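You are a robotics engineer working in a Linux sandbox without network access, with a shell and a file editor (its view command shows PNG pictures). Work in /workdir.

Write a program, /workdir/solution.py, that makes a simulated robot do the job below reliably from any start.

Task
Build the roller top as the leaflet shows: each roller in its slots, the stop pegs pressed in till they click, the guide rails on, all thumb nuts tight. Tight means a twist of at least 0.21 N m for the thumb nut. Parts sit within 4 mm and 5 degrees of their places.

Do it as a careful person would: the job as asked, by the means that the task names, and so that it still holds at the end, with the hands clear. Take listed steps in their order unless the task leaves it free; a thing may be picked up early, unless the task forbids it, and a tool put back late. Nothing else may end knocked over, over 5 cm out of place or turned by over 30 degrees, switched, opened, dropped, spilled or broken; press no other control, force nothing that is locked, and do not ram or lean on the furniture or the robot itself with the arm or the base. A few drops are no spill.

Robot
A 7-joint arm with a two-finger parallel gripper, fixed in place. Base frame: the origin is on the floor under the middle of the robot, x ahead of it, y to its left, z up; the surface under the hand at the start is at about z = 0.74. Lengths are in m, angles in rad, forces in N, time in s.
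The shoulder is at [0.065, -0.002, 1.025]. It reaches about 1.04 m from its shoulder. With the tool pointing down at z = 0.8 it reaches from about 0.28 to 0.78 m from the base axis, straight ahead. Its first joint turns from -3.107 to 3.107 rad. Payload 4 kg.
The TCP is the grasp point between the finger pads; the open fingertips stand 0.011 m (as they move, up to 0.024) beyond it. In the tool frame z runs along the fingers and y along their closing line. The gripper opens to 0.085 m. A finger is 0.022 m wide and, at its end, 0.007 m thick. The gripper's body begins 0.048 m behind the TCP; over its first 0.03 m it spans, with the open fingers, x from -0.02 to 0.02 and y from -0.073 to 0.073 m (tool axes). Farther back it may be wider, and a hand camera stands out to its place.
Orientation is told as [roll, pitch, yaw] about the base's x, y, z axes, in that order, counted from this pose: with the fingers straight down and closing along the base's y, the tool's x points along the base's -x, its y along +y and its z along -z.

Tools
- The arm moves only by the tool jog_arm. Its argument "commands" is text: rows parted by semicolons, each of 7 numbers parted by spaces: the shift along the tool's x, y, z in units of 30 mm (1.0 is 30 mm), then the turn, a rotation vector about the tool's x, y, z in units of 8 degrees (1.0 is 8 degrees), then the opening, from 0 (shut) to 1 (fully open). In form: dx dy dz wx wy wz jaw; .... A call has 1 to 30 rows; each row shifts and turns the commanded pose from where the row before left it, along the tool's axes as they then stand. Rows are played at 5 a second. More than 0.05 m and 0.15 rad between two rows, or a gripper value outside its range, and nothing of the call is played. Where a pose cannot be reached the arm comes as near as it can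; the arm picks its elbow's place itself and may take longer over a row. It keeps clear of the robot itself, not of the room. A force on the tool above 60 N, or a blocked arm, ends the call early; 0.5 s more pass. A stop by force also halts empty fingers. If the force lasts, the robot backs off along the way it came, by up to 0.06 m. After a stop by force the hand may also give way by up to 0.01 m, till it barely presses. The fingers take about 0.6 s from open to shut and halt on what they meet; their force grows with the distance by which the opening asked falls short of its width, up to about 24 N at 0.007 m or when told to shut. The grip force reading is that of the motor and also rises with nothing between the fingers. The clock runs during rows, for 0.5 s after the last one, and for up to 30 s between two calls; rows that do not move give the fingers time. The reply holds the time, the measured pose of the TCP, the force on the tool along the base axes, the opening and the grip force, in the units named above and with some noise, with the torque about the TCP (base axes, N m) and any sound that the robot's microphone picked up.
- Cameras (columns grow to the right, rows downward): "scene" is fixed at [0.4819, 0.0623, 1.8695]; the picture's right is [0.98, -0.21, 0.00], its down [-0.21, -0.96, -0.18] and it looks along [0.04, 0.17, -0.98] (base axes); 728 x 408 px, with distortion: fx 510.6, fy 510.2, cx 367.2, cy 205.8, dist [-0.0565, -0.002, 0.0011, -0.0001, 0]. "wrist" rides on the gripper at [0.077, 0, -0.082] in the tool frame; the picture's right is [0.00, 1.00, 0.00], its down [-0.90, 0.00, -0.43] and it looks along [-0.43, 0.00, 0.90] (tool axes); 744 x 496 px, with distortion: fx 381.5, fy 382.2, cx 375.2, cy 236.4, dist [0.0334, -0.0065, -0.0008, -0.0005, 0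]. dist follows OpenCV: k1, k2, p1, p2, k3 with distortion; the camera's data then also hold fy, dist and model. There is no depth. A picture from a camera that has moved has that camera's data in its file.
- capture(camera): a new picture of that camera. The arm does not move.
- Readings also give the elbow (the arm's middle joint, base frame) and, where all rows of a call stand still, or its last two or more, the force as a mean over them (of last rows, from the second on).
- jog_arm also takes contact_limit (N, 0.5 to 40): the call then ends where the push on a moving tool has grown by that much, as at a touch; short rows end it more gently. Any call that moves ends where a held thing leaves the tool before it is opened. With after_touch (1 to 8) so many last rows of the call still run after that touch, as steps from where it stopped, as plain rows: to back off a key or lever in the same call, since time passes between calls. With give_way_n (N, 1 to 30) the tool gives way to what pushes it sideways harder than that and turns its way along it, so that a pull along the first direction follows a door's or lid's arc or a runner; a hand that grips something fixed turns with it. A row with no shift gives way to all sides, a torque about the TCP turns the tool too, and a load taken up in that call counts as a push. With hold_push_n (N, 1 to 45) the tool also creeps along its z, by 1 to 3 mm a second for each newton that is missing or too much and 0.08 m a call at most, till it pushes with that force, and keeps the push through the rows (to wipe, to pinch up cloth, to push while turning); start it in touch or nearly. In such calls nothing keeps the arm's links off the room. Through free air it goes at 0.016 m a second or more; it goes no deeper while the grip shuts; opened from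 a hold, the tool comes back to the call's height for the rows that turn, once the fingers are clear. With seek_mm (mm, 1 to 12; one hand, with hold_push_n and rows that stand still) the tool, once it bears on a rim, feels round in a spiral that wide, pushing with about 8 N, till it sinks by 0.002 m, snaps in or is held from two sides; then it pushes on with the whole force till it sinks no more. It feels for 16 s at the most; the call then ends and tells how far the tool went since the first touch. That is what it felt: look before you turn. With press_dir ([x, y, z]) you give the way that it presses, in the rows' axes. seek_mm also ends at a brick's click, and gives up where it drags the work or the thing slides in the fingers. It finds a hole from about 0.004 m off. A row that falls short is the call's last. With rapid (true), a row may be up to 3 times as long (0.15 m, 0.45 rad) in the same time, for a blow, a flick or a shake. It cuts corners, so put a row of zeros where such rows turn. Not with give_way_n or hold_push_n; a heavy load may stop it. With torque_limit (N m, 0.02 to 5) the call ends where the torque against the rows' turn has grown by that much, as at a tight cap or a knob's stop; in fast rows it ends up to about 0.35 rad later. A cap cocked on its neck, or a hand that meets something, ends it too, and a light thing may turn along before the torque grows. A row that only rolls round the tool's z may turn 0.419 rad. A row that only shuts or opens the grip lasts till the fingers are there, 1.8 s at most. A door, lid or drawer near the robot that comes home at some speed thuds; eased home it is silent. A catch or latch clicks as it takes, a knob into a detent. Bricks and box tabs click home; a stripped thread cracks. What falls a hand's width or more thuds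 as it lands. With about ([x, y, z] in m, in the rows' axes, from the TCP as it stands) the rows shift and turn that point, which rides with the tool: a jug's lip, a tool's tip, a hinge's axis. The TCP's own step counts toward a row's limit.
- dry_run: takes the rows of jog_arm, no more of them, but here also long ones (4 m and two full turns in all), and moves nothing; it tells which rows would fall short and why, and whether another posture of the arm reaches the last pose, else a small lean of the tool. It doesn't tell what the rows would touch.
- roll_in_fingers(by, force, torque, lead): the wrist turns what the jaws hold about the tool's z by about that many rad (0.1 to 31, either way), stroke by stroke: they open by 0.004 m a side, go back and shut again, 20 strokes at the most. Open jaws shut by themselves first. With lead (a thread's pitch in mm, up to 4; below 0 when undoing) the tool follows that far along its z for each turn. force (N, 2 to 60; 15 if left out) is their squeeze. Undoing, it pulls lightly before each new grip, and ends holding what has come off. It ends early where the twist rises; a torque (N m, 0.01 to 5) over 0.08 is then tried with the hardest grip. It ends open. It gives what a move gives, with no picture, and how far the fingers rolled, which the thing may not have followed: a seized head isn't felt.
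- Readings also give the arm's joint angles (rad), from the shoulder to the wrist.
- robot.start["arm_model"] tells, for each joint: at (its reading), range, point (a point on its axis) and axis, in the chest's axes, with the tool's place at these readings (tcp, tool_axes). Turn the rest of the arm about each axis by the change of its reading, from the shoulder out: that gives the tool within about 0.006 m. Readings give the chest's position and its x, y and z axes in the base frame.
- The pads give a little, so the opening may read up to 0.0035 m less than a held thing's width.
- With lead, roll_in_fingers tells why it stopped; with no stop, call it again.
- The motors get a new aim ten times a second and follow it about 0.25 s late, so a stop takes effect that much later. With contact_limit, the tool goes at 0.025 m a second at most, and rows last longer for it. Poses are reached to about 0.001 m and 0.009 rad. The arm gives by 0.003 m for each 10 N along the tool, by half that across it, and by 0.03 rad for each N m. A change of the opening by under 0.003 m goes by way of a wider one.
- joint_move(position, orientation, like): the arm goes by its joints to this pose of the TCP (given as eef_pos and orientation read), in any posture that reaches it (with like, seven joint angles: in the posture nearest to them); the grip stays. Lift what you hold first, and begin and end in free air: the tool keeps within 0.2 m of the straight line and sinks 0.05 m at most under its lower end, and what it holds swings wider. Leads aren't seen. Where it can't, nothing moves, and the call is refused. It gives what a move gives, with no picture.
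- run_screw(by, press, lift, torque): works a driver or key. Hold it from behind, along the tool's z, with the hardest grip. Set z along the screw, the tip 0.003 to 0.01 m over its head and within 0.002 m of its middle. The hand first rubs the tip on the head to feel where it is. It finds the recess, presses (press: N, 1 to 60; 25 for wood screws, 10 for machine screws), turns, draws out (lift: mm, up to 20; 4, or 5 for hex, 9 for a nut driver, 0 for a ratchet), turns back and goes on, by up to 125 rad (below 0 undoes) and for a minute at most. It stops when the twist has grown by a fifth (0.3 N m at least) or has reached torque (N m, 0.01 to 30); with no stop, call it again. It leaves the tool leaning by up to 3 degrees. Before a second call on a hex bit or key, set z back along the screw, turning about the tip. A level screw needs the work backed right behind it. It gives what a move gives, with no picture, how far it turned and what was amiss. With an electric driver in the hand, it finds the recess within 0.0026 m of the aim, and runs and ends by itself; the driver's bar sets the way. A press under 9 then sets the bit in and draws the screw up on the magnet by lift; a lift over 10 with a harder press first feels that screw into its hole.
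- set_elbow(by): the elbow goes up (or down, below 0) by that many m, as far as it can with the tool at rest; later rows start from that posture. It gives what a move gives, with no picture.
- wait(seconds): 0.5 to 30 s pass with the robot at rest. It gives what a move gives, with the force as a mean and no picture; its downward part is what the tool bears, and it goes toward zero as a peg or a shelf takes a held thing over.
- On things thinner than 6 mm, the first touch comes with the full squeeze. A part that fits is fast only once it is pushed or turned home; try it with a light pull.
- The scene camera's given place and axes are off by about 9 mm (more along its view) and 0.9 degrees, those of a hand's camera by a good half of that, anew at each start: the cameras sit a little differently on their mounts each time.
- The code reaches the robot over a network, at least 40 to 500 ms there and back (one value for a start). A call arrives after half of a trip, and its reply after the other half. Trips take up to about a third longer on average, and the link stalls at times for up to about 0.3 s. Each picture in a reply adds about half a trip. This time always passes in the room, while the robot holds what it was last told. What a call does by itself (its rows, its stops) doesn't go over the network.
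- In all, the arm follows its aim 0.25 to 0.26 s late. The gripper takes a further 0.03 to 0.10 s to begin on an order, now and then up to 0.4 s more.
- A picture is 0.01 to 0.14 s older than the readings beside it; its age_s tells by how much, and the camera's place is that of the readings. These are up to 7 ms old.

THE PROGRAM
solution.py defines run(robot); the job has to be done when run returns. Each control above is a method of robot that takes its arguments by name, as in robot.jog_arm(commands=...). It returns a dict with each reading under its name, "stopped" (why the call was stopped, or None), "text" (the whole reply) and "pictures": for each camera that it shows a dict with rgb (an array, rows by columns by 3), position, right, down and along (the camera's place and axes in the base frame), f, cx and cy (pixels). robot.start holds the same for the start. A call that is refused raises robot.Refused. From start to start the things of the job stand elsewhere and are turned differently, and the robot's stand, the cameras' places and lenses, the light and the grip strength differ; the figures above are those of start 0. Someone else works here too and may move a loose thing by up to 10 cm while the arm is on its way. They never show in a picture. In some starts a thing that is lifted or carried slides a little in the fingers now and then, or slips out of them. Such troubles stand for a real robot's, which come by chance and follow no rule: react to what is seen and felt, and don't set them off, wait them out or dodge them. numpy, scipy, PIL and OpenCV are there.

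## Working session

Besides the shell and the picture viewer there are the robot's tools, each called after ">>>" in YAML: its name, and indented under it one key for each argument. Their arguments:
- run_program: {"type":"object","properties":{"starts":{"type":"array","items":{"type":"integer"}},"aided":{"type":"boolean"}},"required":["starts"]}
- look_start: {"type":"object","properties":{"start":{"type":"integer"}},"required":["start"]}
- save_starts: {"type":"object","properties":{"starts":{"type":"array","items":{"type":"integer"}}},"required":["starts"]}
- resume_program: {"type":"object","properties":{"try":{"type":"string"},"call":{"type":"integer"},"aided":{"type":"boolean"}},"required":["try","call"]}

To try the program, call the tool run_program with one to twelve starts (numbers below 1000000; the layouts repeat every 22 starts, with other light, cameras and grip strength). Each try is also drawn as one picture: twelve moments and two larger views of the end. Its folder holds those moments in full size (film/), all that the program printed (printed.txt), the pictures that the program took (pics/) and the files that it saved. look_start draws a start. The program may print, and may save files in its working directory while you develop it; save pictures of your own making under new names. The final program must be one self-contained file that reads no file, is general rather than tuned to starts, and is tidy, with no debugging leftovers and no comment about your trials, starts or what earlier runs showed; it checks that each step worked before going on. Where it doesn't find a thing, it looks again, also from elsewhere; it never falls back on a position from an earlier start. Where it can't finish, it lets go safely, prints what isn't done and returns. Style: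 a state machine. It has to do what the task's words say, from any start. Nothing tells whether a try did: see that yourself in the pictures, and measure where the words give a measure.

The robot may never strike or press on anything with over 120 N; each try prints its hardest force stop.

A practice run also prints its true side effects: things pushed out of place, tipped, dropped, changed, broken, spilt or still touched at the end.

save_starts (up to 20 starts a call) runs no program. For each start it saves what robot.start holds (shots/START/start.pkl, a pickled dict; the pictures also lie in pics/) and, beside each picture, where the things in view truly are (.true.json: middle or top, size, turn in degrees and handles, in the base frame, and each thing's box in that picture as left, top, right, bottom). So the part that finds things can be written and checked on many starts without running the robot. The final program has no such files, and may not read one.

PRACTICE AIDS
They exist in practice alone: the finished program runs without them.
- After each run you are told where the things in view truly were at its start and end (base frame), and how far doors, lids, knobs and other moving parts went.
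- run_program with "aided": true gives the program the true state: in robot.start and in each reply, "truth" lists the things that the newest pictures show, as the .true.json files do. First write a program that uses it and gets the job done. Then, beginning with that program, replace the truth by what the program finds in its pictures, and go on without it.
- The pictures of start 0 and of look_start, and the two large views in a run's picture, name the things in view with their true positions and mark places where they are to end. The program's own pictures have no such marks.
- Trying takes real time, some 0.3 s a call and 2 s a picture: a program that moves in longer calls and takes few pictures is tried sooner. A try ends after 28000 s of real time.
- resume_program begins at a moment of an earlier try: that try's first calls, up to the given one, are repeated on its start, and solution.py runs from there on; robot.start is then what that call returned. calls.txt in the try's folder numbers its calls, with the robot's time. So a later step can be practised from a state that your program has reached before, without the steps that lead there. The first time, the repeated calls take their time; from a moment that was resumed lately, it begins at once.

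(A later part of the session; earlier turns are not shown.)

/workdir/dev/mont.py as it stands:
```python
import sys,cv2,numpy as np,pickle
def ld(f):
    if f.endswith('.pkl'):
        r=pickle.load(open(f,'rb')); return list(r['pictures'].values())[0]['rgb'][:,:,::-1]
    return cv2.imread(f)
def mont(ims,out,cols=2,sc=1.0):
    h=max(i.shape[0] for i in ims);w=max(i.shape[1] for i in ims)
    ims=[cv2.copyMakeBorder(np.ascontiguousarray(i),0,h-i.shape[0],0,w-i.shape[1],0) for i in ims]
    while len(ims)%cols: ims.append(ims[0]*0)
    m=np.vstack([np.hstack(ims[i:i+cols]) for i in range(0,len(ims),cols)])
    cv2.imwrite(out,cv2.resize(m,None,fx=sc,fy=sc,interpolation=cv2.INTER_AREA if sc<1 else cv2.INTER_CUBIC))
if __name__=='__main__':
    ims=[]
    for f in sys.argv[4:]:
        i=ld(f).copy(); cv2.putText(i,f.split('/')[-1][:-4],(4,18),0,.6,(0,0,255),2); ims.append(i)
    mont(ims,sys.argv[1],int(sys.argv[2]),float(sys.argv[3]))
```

```bash
cd /workdir && cat dev/p4_plan.py
```

```text
# ---------------------------------------------------------------------------------- planning

RAIL_GRIP_OFFSET = 0.052    # brings a hole of the held rail into the picture
HEADINGS = np.linspace(0, 2 * np.pi, 24, endpoint=False)


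@dataclass(eq=False)
class Seat:
    name: str
    kind: Kind
    local: np.ndarray           # where its part belongs, on the frame
    filled: bool = False
    fast: bool = False


def make_seats():
    seats = [Seat(f"slot {k + 1}", BRAKE if k in BRAKE_SLOTS else PLAIN,
                  pose((x, 0, SLOT_FLOOR + ROLLER_PIN_R), turn(Z * np.pi / 2))) for k, x in enumerate(SLOT_X)]
    for side, s in (("left", 1), ("right", -1)):
        seats.append(Seat(f"the {side} hole", PEG, pose((HOLE_X, s * HOLE_Y, PEG_SEAT_Z))))
        seats.append(Seat(f"the {side} wall", RAIL, pose((0, s * STUD_Y, WALL_TOP + RAIL_R))))
        seats += [Seat(f"the {end} {side} stud", NUT, pose((x, s * STUD_Y, WALL_TOP + 2 * RAIL_R + NUT_HALF)))
                  for end, x in (("front", STUD_X), ("rear", -STUD_X))]
    return seats


def strain(tool):
    """How awkward it is for the arm to work at this pose and a little above it."""
    stretch, lean, bend = posture(tool)
    highest, twist = posture(shifted(tool, 0.035 * Z))[0], abs(polar(tool)[3])
    if stretch < NEAREST or max(stretch, highest) > REACH or twist > MOST_TWIST:
        return np.inf
    return 0.05 * twist + 0.6 * ramp(twist, 2.1, MOST_TWIST) + ramp(bend, 0.45, 0.0) + ramp(lean, 0.35, 0.1) + \
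        0.2 * ramp(highest, REACH - 0.015, REACH)


def crowding(tool, opening, solids):
    """How near the hand comes to things."""
    points = carry(tool, hand_points(round(opening, 3)))
    gaps = np.array([solid.distance(points).min() for solid in solids] + [1.0])
    return (1.5 * ramp(gaps, 0.010, 0.0) ** 2 + 800 * np.maximum(0.001 - gaps, 0)).sum()


def droop(axes, opening):
    """How far the lowest corner of a fingertip hangs under the middle between the tips."""
    return PAD_HALF * abs(axes[2, 0]) + (opening / 2 + 0.0075) * abs(axes[2, 1])


def lowered(point, axes, floor):
    """The pose with the tool's axis through the point and the middle between the fingertips at floor."""
    return pose(point + ((floor - point[2]) / axes[2, 2] - TIP) * axes[:, 2], axes)


def grasps(part):
    """Yields the ways to take hold of a part: (cost, pose of the tool, opening on the way down)."""
    kind, place = part.kind, part.place
    middle, sides, rolls, offsets, rooms = place[:3, 3], (0, np.pi), [0], {0: 0}, (0.018, 0.010)
    if kind in ROLLERS:
        pitches, rolls = (-0.2, 0, 0.15, 0.3, 0.45, 0.6, 0.75), np.linspace(-0.24, 0.24, 7)
        offsets = {0: 0, -0.018: 0.4, -0.034: 1.2}
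    elif kind is RAIL:
        pitches, rooms = (0, 0.1, 0.2, 0.3), (0.018, 0.010, 0.006)
        offsets = {RAIL_GRIP_OFFSET: 0, 0.07: 0.8, 0.03: 0.8, 0: 1.0}
    else:
        pitches, sides = (-0.2, 0, 0.1, 0.2, 0.3, 0.4, 0.5, 0.6), HEADINGS
        middle = middle + Z * (0.011 if kind is PEG else 0.0015)
    for side, pitch, roll, along, room in itertools.product(sides, pitches, rolls, offsets, rooms):
        heading, opening = yaw_of(place) + side, kind.width + room
        axes = tool_axes(heading, pitch, roll)
        floor = place[2, 3] - kind.low + droop(axes, opening)
        cost = (1.5 if kind in ROLLERS else 3) * abs(pitch) + 14 * abs(roll) + offsets[along] + 40 * (0.018 - room)
        yield cost, lowered(middle + along * turn(Z * heading) @ X, axes, floor), opening


def in_hand(tool, part):
    """The part's pose in the tool frame, once the closing pads have squared it up."""
    held = inverse(tool) @ part.place
    if part.kind.long:
        x = unit(held[:3, 0] * (1, 0, 1))
        x *= np.sign(x[0])
    else:
        x = np.cross(-Y, unit(held[:3, 2] * (1, 0, 1)))
    return pose(held[:3, 3] * (1, 0, 1), np.c_[x, -Y, np.cross(x, -Y)])


def placings(kind, held, target, solids):
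    """The poses of the tool that bring the held part onto the target, as (cost, pose)."""
    found = []
    for angle in (0, np.pi) if kind.long else HEADINGS:
        tool = target @ pose(axes=turn(Z * angle)) @ inverse(held)
        cost = strain(shifted(tool, Z * max(kind.entry - 0.02, 0)))
        if cost < np.inf:
            found.append((cost + 0.3 * crowding(tool, kind.width + 0.003, solids), tool))
    return found


def nearest_placing(kind, options, tool):
    """The best of the placings, given that the part has to be swung there from the tool's pose."""
    twist = polar(tool)[3]
    weight = 0.5 if kind is RAIL else 0.1
    return min(((cost + weight * abs(polar(goal)[3] - twist), goal) for cost, goal in options),
               key=lambda option: option[0], default=(np.inf, None))


@dataclass
class Job:
    """One part on its way to one seat."""
    part: Part
    seat: Seat
    grasp: np.ndarray
    opening: float
    held: np.ndarray
    goal: np.ndarray
    cost: float
    misses: int = 0
    frame_sought: bool = False

    def aim_at(self, target):
        """Sets the goal so that the part, as it is held, comes onto the target."""
        angle = yaw_of(inverse(target) @ self.goal @ self.held)
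        if self.part.kind.long:
            angle = np.pi * round(angle / np.pi)
        self.goal = target @ pose(axes=turn(Z * angle)) @ inverse(self.held)


def plan(part, seats, frame, near_part, near_seat):
    """The best grasp of a part and seat for it, far seats first, or None if the arm can reach none."""
    ways = sorted(((cost + strain(tool), tool, opening) for cost, tool, opening in grasps(part)), key=lambda w: w[0])
    best, known = None, {}
    for cost, tool, opening in ways:
        bound = best.cost if best else 20.0
        if cost >= bound:
            break
        cost += crowding(tool, opening, near_part)
        held = in_hand(tool, part)
        for seat in seats if cost < bound else ():
            key = (seat, (np.round(held * 500) + 0.0).tobytes())
            if key not in known:
                known[key] = placings(part.kind, held, frame @ seat.local, near_seat)
            more, goal = nearest_placing(part.kind, known[key], tool)
            more += REACH + 0.2 - radius_of(carry(frame, seat.local[:3, 3]))
            if cost + more < bound:
                best = Job(part, seat, tool, opening, held, goal, cost + more)
                bound = best.cost
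    return best
```

```bash
cd /workdir && cat -n dev/p5_job.py
```

```text
     1	
     2	
     3	# ------------------------------------------------------------------------- the state machine
     4	
     5	CARRY_Z = TABLE_Z + 0.078       # nothing that is carried hangs lower
     6	CLEAR_Z = TABLE_Z + 0.20
     7	MOST_TROUBLES, MOST_MISSES = 24, 4
     8	PEG_PUSH = 30
     9	TIGHT = 0.27                    # N m, with a margin over the 0.21 that is asked
    10	STROKE = 2.2
    11	STUD_TURNS = 37                 # rad from a nut's first thread to the rail
    12	
    13	# Overviews: azimuth from the frame, radius looked at, pitch of the tool, opening.
    14	OVERVIEWS = ((0.7, 0.57, 0.38, 0.085), (0, 0.57, 0.38, 0.085), (-0.7, 0.57, 0.38, 0.085))
    15	FURTHER_OVERVIEWS = ((-1.1, 0.42, 0.1, 0), (-0.3, 0.38, 0.05, 0), (0.3, 0.38, 0.05, 0), (1.1, 0.42, 0.1, 0),
    16	                     (1.0, 0.72, 0.65, 0), (0.35, 0.72, 0.65, 0), (-0.35, 0.72, 0.65, 0), (-1.0, 0.72, 0.65, 0))
    17	# Close views for the calibration: x on the frame, heading from its azimuth, pitch of the tool.
    18	CLOSE_VIEWS = ((0.1, -1.2, 0.2), (-0.1, 0, 0), (0.1, 1.2, 0.2), (-0.1, 1.2, 0.5))
    19	# Where to aim after a miss, along and across the seat.
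    20	RETRIES = 0.0015 * np.array([(0, 0), (0, 0), (1, 1), (-1, -1)])
    21	
    22	
    23	class State(enum.Enum):
    24	    FIND_FRAME = enum.auto()
    25	    CALIBRATE = enum.auto()
    26	    SURVEY = enum.auto()
    27	    CHOOSE = enum.auto()
    28	    PICK = enum.auto()
    29	    ALIGN = enum.auto()
    30	    PLACE = enum.auto()
    31	    PRESS = enum.auto()
    32	    SCREW = enum.auto()
    33	    TIGHTEN = enum.auto()
    34	    INSPECT = enum.auto()
    35	    RECOVER = enum.auto()
    36	    PUT_BACK = enum.auto()
    37	    FINISH = enum.auto()
    38	
    39	
    40	def work_azimuth(picture):
    41	    """The direction in which the scene camera sees the yellow rails."""
    42	    view = View(picture, table_tint([picture]))
    43	    yellow, grid = from_above([view], "yellow", around(0, 0, TABLE_Z + RAIL_R), 0.8, 0.004)
    44	    points = grid[(yellow > 0) & (np.linalg.norm(grid[..., :2] - SHOULDER[:2], axis=-1) < 0.8)]
    45	    return azimuth_of(np.median(points, axis=0)) if len(points) > 40 else None
    46	
    47	
    48	class Builder:
    49	    """Each state is a method that does one step, checks it and returns the next state."""
    50	
    51	    def __init__(self, robot):
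    52	        self.robot, self.arm = robot, Arm(robot)
    53	        self.pictures = [robot.start["pictures"]["wrist"]]
    54	        self.mount = inverse(self.arm.tool) @ camera_pose(self.pictures[0])
    55	        self.tint = table_tint(self.pictures)
    56	        self.calibrated, self.troubles = False, 0
    57	        self.frame = self.clutter = self.job = None
    58	        self.seats, self.parts = make_seats(), []
    59	
    60	    def run(self):
    61	        state = State.FIND_FRAME
    62	        while state is not State.FINISH:
    63	            log('==', state.name, self.job and (self.job.part.kind.name, self.job.seat.name))  #D
    64	            try:
    65	                state = getattr(self, state.name.lower())()
    66	            except (Trouble, self.robot.Refused) as trouble:
    67	                print(f"{state.name}: {trouble}")
    68	                log('TROUBLE', trouble)  #D
    69	                self.troubles += 1
    70	                state = State.RECOVER if self.troubles <= MOST_TROUBLES + 3 else State.FINISH
    71	        self.finish()
    72	
    73	    # What is known
    74	
    75	    def target(self, seat):
    76	        return self.frame @ seat.local
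    77	
    78	    def fixtures(self, but=None):
    79	        """The frame, what is built into it and the leaflet, as solids."""
    80	        parts = [seat.kind.solid(self.target(seat)) for seat in self.seats if seat.filled and seat is not but]
    81	        return frame_solids(self.frame) + parts + self.arm.keep_off
    82	
    83	    def built(self):
    84	        return [(seat.kind, seat.local) for seat in self.seats if seat.fast]
    85	
    86	    def load(self):
    87	        return [self.job.part.kind.solid(self.arm.tool @ self.job.held)] if self.holding() else []
    88	
    89	    def open_seats(self):
    90	        """The seats of the leaflet's next step that still want their part."""
    91	        waiting = [seat for seat in self.seats if not seat.fast]
    92	        kind = min((seat.kind for seat in waiting), key=BUILD_ORDER.index, default=None)
    93	        return [seat for seat in waiting if seat.kind is kind]
    94	
    95	    def holding(self):
    96	        return self.job is not None and self.arm.jaw == 0 and abs(self.arm.opening - self.job.part.kind.width) < 0.005
    97	
    98	    def carry_height(self):
    99	        return CARRY_Z + self.job.part.kind.half[2] + self.job.goal[2, 3] - self.target(self.job.seat)[2, 3]
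   100	
   101	    # Looking
   102	
   103	    def look(self):
   104	        reply = self.robot.capture(camera="wrist")
   105	        view = View(reply["pictures"]["wrist"], self.tint, self.arm.tool, self.mount, self.arm.opening,
   106	                    4 if self.calibrated else 20)
   107	        keep(view, reply, self)  #D
   108	        return view
   109	
   110	    def overview(self, azimuth, radius, pitch, opening):
   111	        self.arm.travel(viewpoint(around(azimuth, radius, TABLE_Z), 0.48, azimuth, pitch), CLEAR_Z, opening)
   112	        view = self.look()
   113	        self.pictures.append(view.picture)
   114	        view.tint = self.tint = table_tint(self.pictures[-4:]) if len(self.pictures) <= 5 else self.tint
   115	        return view
   116	
   117	    def follow_frame(self, views):
   118	        """Measures the frame anew near where it was. Tells whether it is still there."""
   119	        for play, search in (((0.002, 0.002, 0, 0, 0, 0.006), False), ((0.015, 0.015, 0, 0, 0, 0.06), True)):
   120	            result = fit(views, FRAME, self.frame, play, self.load(), search=search, built=self.built())
   121	            log('frame', result.support, result.found, between(self.frame, result.place) * 1e3)  #D
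   122	            if result.support > 0.5 and result.found >= 30:
   123	                self.frame = on_table(result.place)
   124	                return True
   125	        return False
   126	
   127	    def frame_lost(self):
   128	        print("The roller frame is not where it was.")
   129	        self.troubles += 1
   130	        return State.FIND_FRAME if self.troubles <= MOST_TROUBLES else State.RECOVER
   131	
   132	    def follow_part(self, part, view):
   133	        """Measures a waiting part anew near where it was. Tells whether it is still there."""
   134	        play = (0.012, 0.008, 0.004, 0, 0, 0.06) if part.kind.long else (0.008, 0.008, 0.001, 0, 0, 0)
   135	        result = fit([view], part.kind, part.place, play)
   136	        log('part', result.support, result.found, between(part.place, result.place) * 1e3, near(part.kind, result.place))  #D
   137	        if result.support < 0.35 or result.found < 20:
   138	            return False
   139	        self.job.grasp = result.place @ inverse(part.place) @ self.job.grasp
   140	        part.place = result.place
   141	        return True
   142	
   143	    def follow_held(self, view):
   144	        """Measures how the part sits in the hand, in case it has slid."""
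   145	        job, kind, axes = self.job, self.job.part.kind, view.tool[:3, :3]
   146	        narrow = (0.003, 0.001, 0.001, 0.01, 0.02, 0.015)
   147	        wide = (0.008, 0.002, 0.006, 0.02, 0.05, 0.03) if kind is NUT else (0.015, 0.002, 0.010, 0.02, 0.2, 0.03)
   148	        kept, slid = (fit([view], kind, view.tool @ job.held, play, axes=axes, search=play is wide)
   149	                      for play in (narrow, wide))
   150	        best = slid if slid.found > 1.1 * kept.found + 4 else kept
   151	        for f in (kept, slid):  #D
   152	            log('held', f is best, f.support, f.found, between(job.held, inverse(view.tool) @ f.place) * 1e3, near(kind, f.place))  #D
   153	        if best.found < 15:
   154	            raise Trouble(f"the {kind.name} is not seen in the hand")
   155	        job.held = inverse(view.tool) @ best.place
   156	
   157	    # The states
   158	
   159	    def find_frame(self):
   160	        if self.frame is not None:
   161	            guess = azimuth_of(self.frame[:3, 3])
   162	        else:
   163	            guess = work_azimuth(self.robot.start["pictures"]["scene"]) or azimuth_of(self.arm.tool[:3, 3])
   164	        for offset in (0, 0.35, -0.35, -0.8, 0.8, 1.3, -1.3):
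   165	            view = self.overview(guess + offset, 0.57, 0.38, self.arm.jaw if self.holding() else FULL_OPENING)
   166	            frame = find_frame([view], around(guess + offset, 0.57, TABLE_Z), 0.45, self.load(), self.built())
   167	            if frame is not None:
   168	                self.frame = frame
   169	                if self.holding():
   170	                    self.job.frame_sought = True
   171	                    return State.ALIGN
   172	                return State.SURVEY if self.calibrated else State.CALIBRATE
   173	        raise Trouble("the roller frame is not to be seen")
   174	
   175	    def calibrate(self):
   176	        views, places = [], []
   177	        azimuth = azimuth_of(self.frame[:3, 3])
   178	        for x, heading, pitch in CLOSE_VIEWS:
   179	            goal = viewpoint(carry(self.frame, (x, 0, 0.02)), 0.19, azimuth + heading, pitch)
   180	            self.arm.travel(goal, TABLE_Z + 0.13, FULL_OPENING)
   181	            view = self.look()
   182	            result = max((fit([view], FRAME, guess, (0.014, 0.014, 0.01, 0.015, 0.015, 0.03))
   183	                          for guess in [self.frame] + places[-2:]), key=lambda f: f.support)
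   184	            log('cal', result.support, result.found)  #D
   185	            if result.support > 0.55:
   186	                views.append(view)
   187	                places.append(result.place)
   188	        if len(views) < 3:
   189	            raise Trouble("the roller frame is not where it was")
   190	        mount, frame = calibrate(views, places, self.mount)
   191	        check = fit(views, FRAME, frame, np.zeros(6), search=False)
   192	        log('calibrated', check.support, between(self.mount, mount) * 1e3, frame[:3, 3], yaw_of(frame))  #D
   193	        if check.support < 0.6:
   194	            raise Trouble("the pictures of the roller frame do not agree")
   195	        self.mount, self.frame, self.calibrated = mount, on_table(frame), True
   196	        return State.SURVEY
   197	
   198	    def survey(self):
   199	        azimuth = azimuth_of(self.frame[:3, 3])
   200	        order = OVERVIEWS if azimuth_of(self.arm.tool[:3, 3]) > azimuth else OVERVIEWS[::-1]
   201	        views = [self.overview(azimuth + offset, *rest) for offset, *rest in order]
   202	        if not self.follow_frame(views):
   203	            return self.frame_lost()
   204	        self.arm.keep_off = find_leaflet(views, self.frame)
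   205	        wanted = {kind: sum(seat.kind is kind and not seat.filled for seat in self.seats) for kind in BUILD_ORDER}
   206	        found = {kind: [] for kind in BUILD_ORDER}
   207	        for offset, *rest in FURTHER_OVERVIEWS + ((None,),):
   208	            for kind in BUILD_ORDER:
   209	                if len(found[kind]) < wanted[kind]:
   210	                    found[kind] = find_parts(views, kind, wanted[kind], self.frame, self.fixtures())
   211	            log('found', [len(found[kind]) for kind in BUILD_ORDER], list(wanted.values()), len(self.arm.keep_off))  #D
   212	            if offset is None or all(len(found[kind]) == wanted[kind] for kind in BUILD_ORDER):
   213	                break
   214	            views.append(self.overview(azimuth + offset, *rest))
   215	        self.parts, self.clutter = sum(found.values(), []), Clutter(views, self.frame[:3, 3])
   216	        return State.CHOOSE
   217	
   218	    def choose(self):
   219	        seats = self.open_seats()
   220	        if not seats:
   221	            return State.FINISH
   222	        kind, fixed = seats[0].kind, self.fixtures()
   223	        parts = sorted((part for part in self.parts if part.kind is kind), key=lambda p: -radius_of(p.place[:3, 3]))
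   224	        jobs = []
   225	        for part in parts:
   226	            others = [solid for solid in fixed + [other.solid for other in self.parts if other is not part]
   227	                      if solid.distance(part.place[:3, 3]) < 0.2]
   228	            jobs.append(plan(part, seats, self.frame, others + [self.clutter] * (kind not in ROLLERS), fixed))
   229	            if jobs[-1] and (kind is not RAIL and jobs[-1].cost < 7):
   230	                break
   231	        self.job = min(filter(None, jobs), key=lambda job: job.cost, default=None)
   232	        if self.job is None:
   233	            raise Trouble(f"no {kind.name} is found within reach")
   234	        log('job', kind.name, self.job.seat.name, self.job.cost, polar(self.job.grasp), self.job.opening, polar(self.job.goal))  #D
   235	        return State.PICK
   236	
   237	    def pick(self):
   238	        arm, job, kind = self.arm, self.job, self.job.part.kind
   239	        arm.travel(job.grasp @ pose(-0.08 * Z), CARRY_Z + 0.035, job.opening)
   240	        if not self.follow_part(job.part, self.look()):
   241	            raise Trouble(f"the {kind.name} is not where it was")
   242	        arm.move(job.grasp @ pose(-0.032 * Z), step=0.02, rest=2)
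   243	        if not self.follow_part(job.part, self.look()):
   244	            raise Trouble(f"the {kind.name} is not where it was")
   245	        hover = job.grasp @ pose(-0.032 * Z)
   246	        if np.linalg.norm(between(arm.aim, hover) * (1, 1, 1, 0.1, 0.1, 0.1)) > 0.0005:
   247	            arm.settle(hover)
   248	        if arm.feel(job.grasp[:3, 3] - arm.aim[:3, 3], 6) and (inverse(job.grasp) @ arm.tool)[2, 3] < -0.002:
   249	            raise Trouble(f"the fingers met something on their way to the {kind.name}")
   250	        job.held = in_hand(arm.tool, job.part)
   251	        arm.grip(0)
   252	        if not self.holding():
   253	            raise Trouble(f"the fingers did not close on the {kind.name}")
   254	        self.parts.remove(job.part)
   255	        arm.burden = carry(job.held, skin(-np.array(kind.half), kind.half, 0.03))
   256	        arm.move(shifted(arm.aim, 0.035 * Z), step=0.012, rest=0)
   257	        return State.ALIGN
   258	
   259	    def align(self):
   260	        arm, job, kind = self.arm, self.job, self.job.part.kind
   261	        job.aim_at(self.target(job.seat))
   262	        aside = 0 if kind.long else -0.04 * unit(job.goal[:3, 0] * (1, 1, 0))
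   263	        if kind is RAIL:
   264	            aside = 0.5 * (self.frame - self.target(job.seat))[:3, 3] * (1, 1, 0)
   265	        height = self.carry_height()
   266	        arm.travel(within_reach(shifted(job.goal, aside + Z * (height - job.goal[2, 3]))), height)
   267	        view = self.look()
   268	        self.follow_held(view)
   269	        if not self.follow_frame([view]) and not job.frame_sought:
   270	            return self.frame_lost()
   271	        job.frame_sought = False
   272	        job.aim_at(self.target(job.seat))
   273	        return State.PLACE
   274	
   275	    def gap(self):
   276	        """How high the held part is over its seat, where the fingers hold it."""
   277	        held = self.job.held
   278	        gripped = X * (-held[:3, 3] @ held[:3, 0]) * self.job.part.kind.long
   279	        return carry(self.arm.tool @ held, gripped)[2] - self.target(self.job.seat)[2, 3]
   280	
   281	    def place(self):
   282	        arm, job, kind = self.arm, self.job, self.job.part.kind
   283	        goal = shifted(job.goal, self.target(job.seat)[:3, :2] @ RETRIES[job.misses])
   284	        arm.settle(within_reach(shifted(goal, Z * (self.carry_height() - goal[2, 3]))),
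   285	                   shifted(goal, Z * (kind.entry + 0.015)), shifted(goal, Z * (kind.entry + 0.004)))
   286	        touched = arm.feel(-Z * (kind.entry + 0.012), 3.5, 0.003)
   287	        log('gap', touched, self.gap() * 1e3)  #D
   288	        if not (touched and self.work_home()):
   289	            raise Trouble(f"the {kind.name} did not go into {job.seat.name}")
   290	        if kind is PEG:
   291	            return State.PRESS
   292	        self.let_go()
   293	        job.seat.filled = True
   294	        return State.SCREW if kind is NUT else self.seat_done()
   295	
   296	    def is_home(self):
   297	        arm, kind = self.arm, self.job.part.kind
   298	        if not self.holding() or self.gap() > kind.home:
   299	            return False
   300	        if kind is not NUT:
   301	            return True
   302	        start = arm.aim
   303	        arm.move(shifted(start, 0.001 * Z), rest=0)
   304	        on_stud = arm.feel(0.004 * start[:3, 1], 5, 0.002)
   305	        log('on stud', on_stud, between(start, arm.tool) * 1e3)  #D
   306	        arm.move(start, rest=0)
   307	        return on_stud
   308	
   309	    def work_home(self):
   310	        """Works a part that bears on a rim down: in a spiral, and a rail also by swinging its far end."""
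   311	        arm, kind = self.arm, self.job.part.kind
   312	        for _ in range({PEG: 1, RAIL: 3, NUT: 1}.get(kind, 0)):
   313	            if self.is_home():
   314	                return True
   315	            if kind is not RAIL or self.gap() > 0.008:
   316	                arm.bear_down([arm.aim] * 2, 5, seek_mm=3)
   317	                log('sought', self.gap() * 1e3, arm.stopped, arm.reply.get('the tool went since the first touch'))  #D
   318	            if kind is RAIL and not self.is_home():
   319	                holes = carry(arm.tool @ self.job.held, [STUD_X * X, -STUD_X * X])
   320	                near = min(holes, key=lambda hole: np.linalg.norm(hole - arm.tool[:3, 3]))
   321	                swing = 0.02 * np.sin(np.linspace(0, 2 * np.pi, 13))
   322	                arm.bear_down([turned(arm.aim, angle * Z, near) for angle in swing], 6)
   323	                log('swung', self.gap() * 1e3)  #D
   324	        return self.is_home()
   325	
   326	    def let_go(self):
   327	        kind = self.job.part.kind
   328	        self.arm.grip(kind.width + (0.005 if kind in ROLLERS else 0.014))
   329	        self.arm.burden = self.arm.burden[:0]
   330	        if kind is not NUT:
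   331	            self.back_off()
   332	
   333	    def back_off(self):
   334	        self.arm.move(self.arm.aim @ pose(-0.035 * Z), step=0.012, rest=0)
   335	
   336	    def seat_done(self):
   337	        kind = self.job.seat.kind
   338	        self.job.seat.filled = self.job.seat.fast = True
   339	        self.job = None
   340	        return State.CHOOSE if any(seat.kind is kind for seat in self.open_seats()) else State.INSPECT
   341	
   342	    def press(self):
   343	        arm = self.arm
   344	        arm.heard = ""
   345	        arm.feel(-Z * (self.gap() + 0.014), PEG_PUSH, 0.001)
   346	        log('pressed', arm.heard, self.gap() * 1e3)  #D
   347	        arm.move(arm.tool)
   348	        if "snap" not in arm.heard:
   349	            raise Trouble("the stop peg did not click")
   350	        self.let_go()
   351	        return self.seat_done()
   352	
   353	    def over_nut(self, twist):
   354	        """The hand round the nut, as upright as the arm can reach, and rolled about its own axis."""
   355	        stud = self.target(self.job.seat)[:3, 3]
   356	        for lean in np.arange(0, 0.26, 0.02):
   357	            floor = stud[2] - NUT_HALF + 0.002 + 0.029 * np.sin(lean)
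   358	            tool = lowered(stud + 0.004 * Z, tool_axes(azimuth_of(stud), lean), floor)
   359	            if posture(tool)[0] < REACH:
   360	                break
   361	        return tool @ pose(axes=turn(Z * -twist))
   362	
   363	    def regrip(self, twist, jaw):
   364	        """Opens, rolls back to that twist and shuts on the nut again."""
   365	        arm, wide = self.arm, NUT.width + 0.010
   366	        rows = [(arm.aim, wide)] * 2 + arm.rolling(polar(arm.tool)[3] - twist, wide, 0.41)
   367	        arm.run(rows + [(rows[-1][0], wide), (rows[-1][0], jaw)], 0)
   368	        arm.aim = rows[-1][0]
   369	        if abs(arm.opening - NUT.width) > 0.003:
   370	            raise Trouble("the thumb nut is not on its stud")
   371	
   372	    def screw(self):
   373	        arm, done = self.arm, 0
   374	        arm.settle(self.over_nut(polar(arm.tool)[3]))
   375	        while done < STUD_TURNS + 12:
   376	            self.regrip(STROKE, NUT.width - 0.004)
   377	            free = arm.play(arm.rolling(2 * STROKE, arm.jaw, 0.41 if done < STUD_TURNS - 6 else 0.2), torque_limit=0.1)
   378	            done += STROKE - polar(arm.tool)[3]
   379	            log('stroke', done, free)  #D
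   380	            if not free and done > STUD_TURNS - 8:
   381	                return State.TIGHTEN
   382	        raise Trouble("the thumb nut does not run down its stud")
   383	
   384	    def tighten(self):
   385	        """Turns with the full grip till the twist is there, then on till the pads slip on the nut."""
   386	        arm = self.arm
   387	        for _ in range(8):
   388	            self.regrip(0.6, 0)
   389	            if arm.play(arm.rolling(1.2, 0, 0.1), torque_limit=TIGHT):
   390	                continue
   391	            self.regrip(0.6, 0)
   392	            arm.play(arm.rolling(1.2, 0, 0.1), torque_limit=2.5 * TIGHT)
   393	            log('TIGHT', arm.reply['wrist_torque'], arm.reply['grasp_force'], arm.stopped)  #D
   394	            if arm.stopped or arm.reply["wrist_torque"][2] > 0.1:
   395	                arm.grip(NUT.width + 0.010)
   396	                self.back_off()
   397	                return self.seat_done()
   398	        raise Trouble("the thumb nut does not come tight")
   399	
   400	    def inspect(self):
   401	        azimuth, views = azimuth_of(self.frame[:3, 3]), []
   402	        for x in sorted((-0.09, 0.09), key=lambda x: apart(self.frame @ pose(x * X), self.arm.tool)):
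   403	            self.arm.travel(viewpoint(carry(self.frame, (x, 0, 0.03)), 0.25, azimuth, 0.3), CARRY_Z + 0.05, FULL_OPENING)
   404	            views.append(self.look())
   405	        if not self.follow_frame(views):
   406	            return self.frame_lost()
   407	        for seat in self.seats:
   408	            if seat.filled:
   409	                result = fit(views, seat.kind, self.target(seat), (0.004, 0.003, 0.002, 0, 0.02, 0.03 * seat.kind.long),
   410	                             self.fixtures(but=seat))
   411	                log('seat', seat.name, result.support, result.found, result.seen, between(self.target(seat), result.place) * 1e3)  #D
   412	        return State.CHOOSE
   413	
   414	    def recover(self):
   415	        arm, given_up = self.arm, self.troubles > MOST_TROUBLES
   416	        arm.aim = arm.tool
   417	        if self.holding():
   418	            self.job.misses += 1
   419	            arm.move(shifted(arm.aim, Z * np.clip(self.carry_height() - arm.aim[2, 3], 0, 0.035)), step=0.012)
   420	            return State.PUT_BACK if given_up or self.job.misses >= MOST_MISSES else State.ALIGN
   421	        arm.burden = arm.burden[:0]
   422	        self.back_off()
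   423	        self.job = None
   424	        if given_up or self.troubles > 6:
   425	            return State.FINISH
   426	        return State.SURVEY if self.calibrated else State.FIND_FRAME
   427	
   428	    def put_back(self):
   429	        """Sets the held part down where it came from."""
   430	        arm, job = self.arm, self.job
   431	        goal = job.grasp @ in_hand(job.grasp, job.part) @ inverse(job.held)
   432	        arm.travel(shifted(goal, 0.025 * Z), self.carry_height())
   433	        if not arm.feel(-0.035 * Z, 3, 0.003):
   434	            raise Trouble(f"the {job.part.kind.name} found no rest")
   435	        arm.grip(job.opening)
   436	        self.parts.append(job.part)
   437	        self.job = None
   438	        arm.burden = arm.burden[:0]
   439	        self.back_off()
   440	        return State.CHOOSE if self.troubles <= MOST_TROUBLES else State.FINISH
   441	
   442	    def finish(self):
   443	        arm = self.arm
   444	        try:
   445	            if self.holding():
   446	                arm.feel(Z * (TABLE_Z - arm.tool[2, 3]), 3)
   447	                arm.grip(self.job.opening)
   448	            arm.move(within_reach(shifted(arm.aim, Z * max(CLEAR_Z - arm.aim[2, 3], 0))))
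   449	        except (Trouble, self.robot.Refused) as trouble:
   450	            print(f"FINISH: {trouble}")
   451	        undone = [f"the {seat.kind.name} for {seat.name}" for seat in self.seats if not seat.fast]
   452	        print("Not done: " + ", ".join(undone) if undone else "The roller top is built.")
   453	
   454	
   455	def run(robot):
   456	    Builder(robot).run()
```

```bash
cd /workdir && cat dev/build.py dev/dbg.py dev/lg.sh dev/tv.py dev/t8.py; ls runs | tail -30
```

```text
import sys,re
src=''.join(open(f'/workdir/dev/{f}.py').read() for f in ('p1_head','p2_find','p3_arm','p4_plan','p5_job'))
if len(sys.argv)>1 and sys.argv[1]=='final':
    src=''.join(l for l in src.splitlines(True) if not l.rstrip().endswith('#D'))
else:
    src+=open('/workdir/dev/dbg.py').read()
    for f in sys.argv[1:]: src+='\n'+open(f).read()
compile(src,'solution.py','exec')
open('/workdir/solution.py','w').write(src)
print(len(src.splitlines()),'lines')


# DEBUG
import pickle, time
_L = open('log.txt', 'w')
_NOW = [0.0]
def _f(x):
    if isinstance(x, (float, np.floating)): return '%.4g' % x if abs(x) < 1 else '%.2f' % x
    if isinstance(x, np.ndarray): return '[' + ' '.join(_f(v) for v in x.round(4).ravel()) + ']'
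    if isinstance(x, (list, tuple)): return '(' + ' '.join(_f(v) for v in x) + ')'
    return str(x)
def log(*a):
    print('%6.1f' % _NOW[0], *[_f(x) for x in a], file=_L, flush=True)
def trace(arm, limits):
    r = arm.reply; _NOW[0] = r['time_s']
    log('      .', limits or '', np.array(r['eef_pos']), 'e', (between(arm.aim, arm.tool) * 1e3).round(1), 'F', arm.force.round(1), 'T', np.array(r['wrist_torque']), 'o', r['opening'], r['grasp_force'], r.get('heard', ''), (r['stopped'] or '')[:200])
_N = [0]
def keep(view, reply, builder):
    _N[0] += 1
    job = builder.job
    pickle.dump(dict(picture={k: v for k, v in view.picture.items() if k != 'rgb'}, png=cv2.imencode('.png', view.picture['rgb'][:, :, ::-1])[1], tool=view.tool, opening=view.opening,
                     mount=builder.mount, tint=builder.tint, frame=builder.frame, truth=reply.get('truth'), held=job and job.held, kind=job and job.part.kind.name,
                     place=job and job.part.place, filled=[s.filled for s in builder.seats]), open('v%03d.pkl' % _N[0], 'wb'))
    log('picture', _N[0])
    _T[0] = reply.get('truth') or []
_T = [[]]
def near(kind, place):
    ts = [t for t in _T[0] if t['name'] == kind.name]
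    if not ts: return ''
    t = min(ts, key=lambda t: np.linalg.norm(t['centre'] - place[:3, 3]))
    return 'true-est', ((t['centre'] - place[:3, 3]) * 1e3).round(1), t['yaw'], t.get('tilt')
#!/bin/bash
# lg.sh run t0 t1 [all]
awk -v a=$2 -v b=$3 -v all=$4 '$1>=a && $1<=b && (all!="" || $2!=".")' /workdir/runs/$1/log.txt | sed 's/; the commanded pose is now the measured one//; s/  */ /g' | cut -c1-190
import sys,pickle,time,glob; sys.path.insert(0,'/workdir/dev')
for _f in ('p1_head','p2_find','p3_arm','p4_plan','p5_job'): exec(open(f'/workdir/dev/{_f}.py').read())
from mont import mont
np.set_printoptions(precision=2,suppress=True,linewidth=200)
def log(*a): pass
K={k.name:k for k in BUILD_ORDER}
def rd(run): return glob.glob(f'/workdir/runs/{run}*')[0] if '_start' not in run else f'/workdir/runs/{run}'
def lv(run,n):
    d=pickle.load(open(f'{rd(run)}/v{n:03d}.pkl','rb')); p=dict(d['picture'],rgb=cv2.imdecode(d['png'],1)[:,:,::-1])
    return View(p,d['tint'],d['tool'],d['mount'],d['opening']),d
COL={'red':(0,0,255),'blue':(255,0,0),'yellow':(0,220,255),'grey':(255,255,255),'dark':(255,0,255),'wood':(0,90,150),'table':(60,110,60)}
def classes(v):
    im=sum(v.colour(k)[...,None]*np.array(c) for k,c in COL.items())*v.open[...,None]
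    return np.uint8(np.clip(im,0,255))
def draw(v,kind,place,solids=(),zoom=3,half=None,base=None):
    im=np.ascontiguousarray(v.picture['rgb'][:,:,::-1] if base is None else base)
    im=cv2.resize(im,None,fx=zoom,fy=zoom,interpolation=cv2.INTER_CUBIC)
    p=profiles(v,kind,place,solids,2.5)
    if p is not None:
        o,ok=p.peaks()
        for q,a,b in zip(v.project(p.points),o,ok):
            cv2.circle(im,tuple(np.int32((q+.5)*zoom)),2,(0,255,0) if b and abs(a)<1.1 else (0,255,255) if b else (0,0,255),-1)
    if half:
        c=np.int32(v.project(place[:3,3])*zoom); h=half*zoom; im=cv2.copyMakeBorder(im,h,h,h,h,0)[c[1]:c[1]+2*h,c[0]:c[0]+2*h]
    return im
def bgr(v): return np.ascontiguousarray(v.picture['rgb'][:,:,::-1])
def tplace(d,kind,near):
    t=min([t for t in d['truth'] if t['name']==kind.name],key=lambda t:np.linalg.norm(t['centre']-near[:3,3]))
    return pose(t['centre'],turn(Z*np.radians(t['yaw']+90*(kind in ROLLERS))))
if __name__=='__main__':
    ims=[]
    for a in sys.argv[3:]:
        run,ns=a.split(':')
        for n in ns.split(','):
            v,d=lv(run,int(n.rstrip('c'))); im=classes(v) if n.endswith('c') else bgr(v); cv2.putText(im,n,(4,24),0,.8,(0,0,255),2); ims.append(im)
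    mont(ims,'/workdir/dev/v/a.png',int(sys.argv[1]),float(sys.argv[2]))
import sys; sys.path.insert(0,'/workdir/dev')
for f in ('p1_head','p2_find','p3_arm','p4_plan'): exec(open(f'/workdir/dev/{f}.py').read())
from truth import things
import time
K={k.name:k for k in BUILD_ORDER}
for s in map(int,sys.argv[1:]):
    T=things(s); f=[t for t in T if 'frame' in t['name']][0]; F=pose((*f['centre'][:2],.74),turn(Z*np.radians(f['yaw'])))
    parts=[]
    for t in T:
        if t['name'] in K:
            p=Part(K[t['name']],pose(t['centre'],turn(Z*np.radians(t['yaw']+90*('roller' in t['name']))*K[t['name']].long)))
            if all(apart(p.place,q.place)>.01 for q in parts): parts.append(p)
    seats=make_seats(); out=[]; t0=time.time()
    for kind in BUILD_ORDER:
        for p in sorted([p for p in parts if p.kind is kind],key=lambda p:-radius_of(p.place[:3,3])):
            free=[x for x in seats if x.kind is kind and not x.filled]
            if not free: break
            fixed=frame_solids(F)+[x.kind.solid(F@x.local) for x in seats if x.filled]
            j=plan(p,free,F,[q for q in fixed+[q.solid for q in parts if q is not p] if apart(q.place,p.place)<max(q.half)+.2],fixed)
            if j is None: out.append(kind.name[:2]+' NONE'); continue
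            j.seat.filled=True; parts.remove(p); a=polar(j.grasp); b=polar(j.goal)
            if j.cost>1.3: out.append('%s r%.2f c%.1f t%.1f p%.2f r%.2f o%d>t%.1f %s'%(kind.name[:2],a[1],j.cost,a[3],a[4],a[5],j.opening*1e3,b[3],j.seat.name.replace('the ','')+' h'+str((j.held[:3,3]*1e3).round())))
    print(s,round(time.time()-t0),' | '.join(out))
010_start50
010_start51
010_start57
010_start60
010_start63
010_start64
011_start63
012_start45
012_start7
013_start0
013_start45
013_start7
014_start0
014_start1
014_start2
014_start22
014_start45
014_start7
015_start122
015_start123
015_start124
015_start125
015_start126
015_start127
015_start128
015_start129
015_start130
015_start131
015_start132
015_start133
```

View /workdir/start0/pics/000_scene.png

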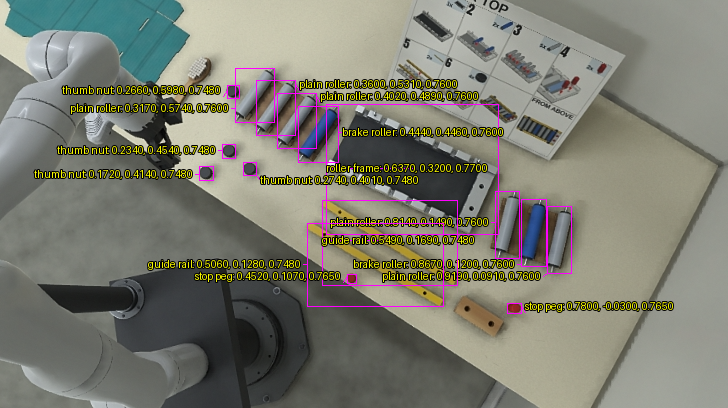

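```bash
cd /workdir && cat runs/015_start126/printed.txt | head -30; grep -n "==\|TROUBLE" runs/015_start126/log.txt | grep -n -i "rail" | head -30
```

```text
The roller frame is not where it was.
The roller frame is not where it was.
The roller frame is not where it was.
PLACE: the guide rail did not go into the right wall
The roller frame is not where it was.
The roller frame is not where it was.
The roller top is built.
52:358: 333.3 == PICK (guide rail the left wall)
53:369: 348.9 == ALIGN (guide rail the left wall)
54:377: 354.1 == PLACE (guide rail the left wall)
56:389: 367.7 == PICK (guide rail the right wall)
57:400: 382.0 == ALIGN (guide rail the right wall)
58:406: 385.4 == PLACE (guide rail the right wall)
59:422: 449.6 TROUBLE the guide rail did not go into the right wall
60:423: 449.6 == RECOVER (guide rail the right wall)
61:425: 450.8 == ALIGN (guide rail the right wall)
62:431: 452.9 == PLACE (guide rail the right wall)
```

```bash
cd /workdir && dev/lg.sh 015_start126 360 480 all | cut -c1-200
```

```text
 361.8 . {'hold_push_n': 5, 'press_dir': [0.018, -0.002, 0.9998], 'seek_mm': 3} [0.6356 0.3591 0.809] e [-0.3 -0.3 -9.50 4.70 3.70 2.00] F [-1.30 -0.5 2.20] T [0.16 0.11 -0.03] o 0.016 28.30
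 361.8 sought 5.42 stopped in row 2: it sank and bears again, or is held from two sides (-0.0004 -0.0005 -0.0077)
 365.0 . {'hold_push_n': 6, 'press_dir': [0.012, -0.002, 0.9999]} [0.6358 0.3594 0.8042] e [0.2 0.3 -4.80 1.50 -5.20 -3.90] F [-1.30 -1.40 5.40] T [0.2 0.26 -0.06] o 0.016 27.80 
 365.0 swung 0.6228
 366.5 . [0.6356 0.3594 0.804] e [-0.2 0 -0.2 0 0 0] F [0.2 0.1 -0.2] T [0 0.02 0.03] o 0.0306 0.1 
 367.7 . [0.635 0.3589 0.8359] e [-0.3 -0.7 -3.30 -9.10 1.70 8.90] F [0.1 0.6 -0.4] T [-0.01 -0.01 0.03] o 0.0306 0 
 367.7 == CHOOSE None
 367.7 job guide rail the right wall 1.10 [0.0991 0.4339 0.7657 -0.9413 -0 -0] 0.034 [0.3411 0.5597 0.8027 -1.24 0 0]
 367.7 == PICK (guide rail the right wall)
 374.5 . [0.4907 0.0443 0.8444] e [-1.00 1.40 -1.30 -0.2 -2.80 -4.40] F [-0.2 0 0.1] T [0.02 -0.03 0.01] o 0.0345 0 
 374.5 picture 51
 374.5 part 0.8 128 [-0.9431 -0.8392 0.7573 0 -0 -0.6421] (true-est [-19.20 21.10 2.20] -48.00 0)
 376.4 . [0.4911 0.0426 0.7978] e [0.3 0.5 -0.7 -1.30 1.50 -1.70] F [0 -0.2 -0.4] T [0.01 -0.01 0.01] o 0.0339 0 
 376.4 picture 52
 376.4 part 0.8519 92 [0.0582 0.0521 0.5765 -0 -0 0.672] (true-est [-19.20 21.10 1.60] -48.00 0)
 377.8 . [0.4912 0.0426 0.7979] e [0.3 0.5 -1.20 -1.30 1.50 -2.40] F [0.3 0 -0.4] T [0.01 0 -0.01] o 0.0339 0 
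 379.8 . {'contact_limit': 6} [0.4908 0.0425 0.7665] e [-0.1 0.4 -0.6 -1.00 1.10 -1.80] F [0.2 0.4 0.4] T [0 0.01 0.02] o 0.0339 0.1 
 380.8 . [0.4907 0.0424 0.7677] e [-0.2 0.3 0.6 -1.00 1.10 -1.80] F [-0.2 -0.1 0.2] T [0.03 0.02 0.04] o 0.0163 28.10 
 382.0 . [0.4905 0.0425 0.8029] e [-0.4 0.4 0.8 -2.50 -0.2 -1.80] F [0.5 0.4 -1.00] T [-0.04 -0.07 -0.03] o 0.0163 27.60 
 382.0 == ALIGN (guide rail the right wall)
 385.4 . [0.6148 0.2097 0.8453] e [-0.9 -0.4 -0.8 6.20 -1.40 -0.1] F [0.1 0.3 -0.8] T [-0.02 -0.05 0] o 0.0163 27.60 
 385.4 picture 53
 385.4 held True 0.7538 49 [0.005 0.2308 0.0493 0.1955 0.6415 -2.27] (true-est [-17.40 21.90 0.7] -51.00 0)
 385.4 held False 0.7612 51 [0.0391 0.257 0.3667 0.2047 3.70 -2.52] (true-est [-17.40 21.90 1.00] -51.00 0)
 385.4 frame 0.6207 270 [-0.7084 -0.6861 -0 -0 -0 -2.24]
 385.4 == PLACE (guide rail the right wall)
 387.6 . [0.5858 0.1874 0.8331] e [-0.7 0.5 -0 3.70 -2.40 3.40] F [0 -0.2 -1.90] T [-0.05 -0.06 -0.02] o 0.0163 27.20 
 389.1 . {'contact_limit': 3.5} [0.587 0.1874 0.8285] e [0.7 0.4 34.40 0.6 -2.30 1.60] F [0.1 -0.8 0.8] T [0.14 0.13 0] o 0.0163 27.60 stopped in row 4: the force on the tool changed by as m
 389.1 gap True 26.36
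 406.3 . {'hold_push_n': 5, 'press_dir': [0.0, 0.003, 1.0], 'seek_mm': 3} [0.5891 0.1851 0.8285] e [2.10 -2.30 0 2.50 -3.10 2.00] F [-0.2 0 4.20] T [0 -0.01 0.12] o 0.0163 27.90 
 406.3 sought 26.36 None (0.002 -0.0023 -0.0003)
 409.5 . {'hold_push_n': 6, 'press_dir': [0.0, 0.007, 1.0]} [0.5891 0.1848 0.8284] e [0 -0.3 -0.1 -0.9 4.40 -5.00] F [-0.6 0.2 4.50] T [0.08 0.07 -0.08] o 0.0163 27.90 
 409.5 swung 26.26
 426.3 . {'hold_push_n': 5, 'press_dir': [0.002, 0.003, 1.0], 'seek_mm': 3} [0.5902 0.1826 0.828] e [1.10 -2.20 -0.4 -0.3 -2.80 21.00] F [-0 0.1 4.30] T [-0.02 -0.04 -0.05] o 0.0163 27.50 
 426.3 sought 25.86 None (0.0011 -0.0022 -0.0004)
 429.6 . {'hold_push_n': 6, 'press_dir': [0.0, 0.005, 1.0]} [0.5904 0.1826 0.8279] e [0.2 0 -0.1 -0.3 3.60 -23.00] F [-1.00 0.3 4.70] T [-0.13 -0.07 -0.15] o 0.0163 27.60 
 429.6 swung 25.76
 446.4 . {'hold_push_n': 5, 'press_dir': [0.002, 0.002, 1.0], 'seek_mm': 3} [0.5926 0.1811 0.8275] e [2.20 -1.50 -0.4 -4.40 -0.9 -8.00] F [-0.1 0 4.20] T [0.07 0.03 0.05] o 0.0163 27.40 
 446.4 sought 25.36 None (0.0021 -0.0014 -0.0004)
 449.6 . {'hold_push_n': 6, 'press_dir': [-0.002, 0.0, 1.0]} [0.5925 0.1809 0.8275] e [-0.1 -0.2 0 -2.50 3.20 9.00] F [-1.90 0 6.00] T [-0.14 -0.04 0.01] o 0.0163 27.80 
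 449.6 swung 25.36
 449.6 TROUBLE the guide rail did not go into the right wall
 449.6 == RECOVER (guide rail the right wall)
 450.8 . [0.5928 0.1794 0.8437] e [0.3 -1.50 -2.40 8.40 -1.00 1.00] F [0.1 -0.9 -0.9] T [-0.04 -0.03 -0.02] o 0.0163 27.40 
 450.8 == ALIGN (guide rail the right wall)
 452.9 . [0.6149 0.2095 0.8456] e [0 0 -0.5 4.00 0.4 -0.6] F [0 0.5 -0.8] T [-0.04 -0.05 -0.01] o 0.0163 27.50 
 452.9 picture 54
 452.9 held True 0.7538 49 [-0.0131 -0.0512 -0.2227 -0.1358 5.74 1.54] (true-est [-17.70 22.90 1.10] -52.00 0)
 452.9 held False 0.75 48 [-0.01 -0.0729 -0.7283 -0.0759 3.47 1.62] (true-est [-17.70 22.90 0.6] -52.00 0)
 452.9 frame 0.5581 240 [0.1036 -0.1597 -0 -0 -0 0.9849]
 452.9 == PLACE (guide rail the right wall)
 455.1 . [0.5852 0.1867 0.8313] e [-1.60 0.1 -1.30 -4.60 -1.20 3.90] F [-0.4 1.10 -0.6] T [-0.05 -0.05 -0.01] o 0.0163 27.70 
 456.1 . [0.5871 0.1869 0.833] e [0.3 0.3 0.4 5.70 1.90 -3.10] F [-0.4 0.1 -0.3] T [-0.08 -0.01 0.01] o 0.0163 27.90 
 457.4 . {'contact_limit': 3.5} [0.5877 0.1867 0.8283] e [0.8 -0 34.60 4.30 1.40 -2.30] F [-0.3 0.5 -0.7] T [-0.06 0 -0.05] o 0.0163 27.80 stopped in row 4: the force on the tool changed by 
 457.4 gap True 26.68
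 474.6 . {'hold_push_n': 5, 'press_dir': [0.012, 0.002, 0.9999], 'seek_mm': 3} [0.5892 0.1886 0.8273] e [1.50 1.90 -1.00 -6.40 0 9.00] F [-0 -0.1 4.20] T [-0.16 -0.15 -0.04] o 0.0163 28.30 
 474.6 sought 25.68 None (0.0017 0.0017 -0.0004)
 477.8 . {'hold_push_n': 6, 'press_dir': [0.007, -0.002, 1.0]} [0.5898 0.1887 0.8271] e [0.6 0.1 -0.2 0.9 -4.40 -12.00] F [1.00 0.2 3.90] T [-0.17 -0.17 0.05] o 0.0163 27.70 
 477.8 swung 25.48
```

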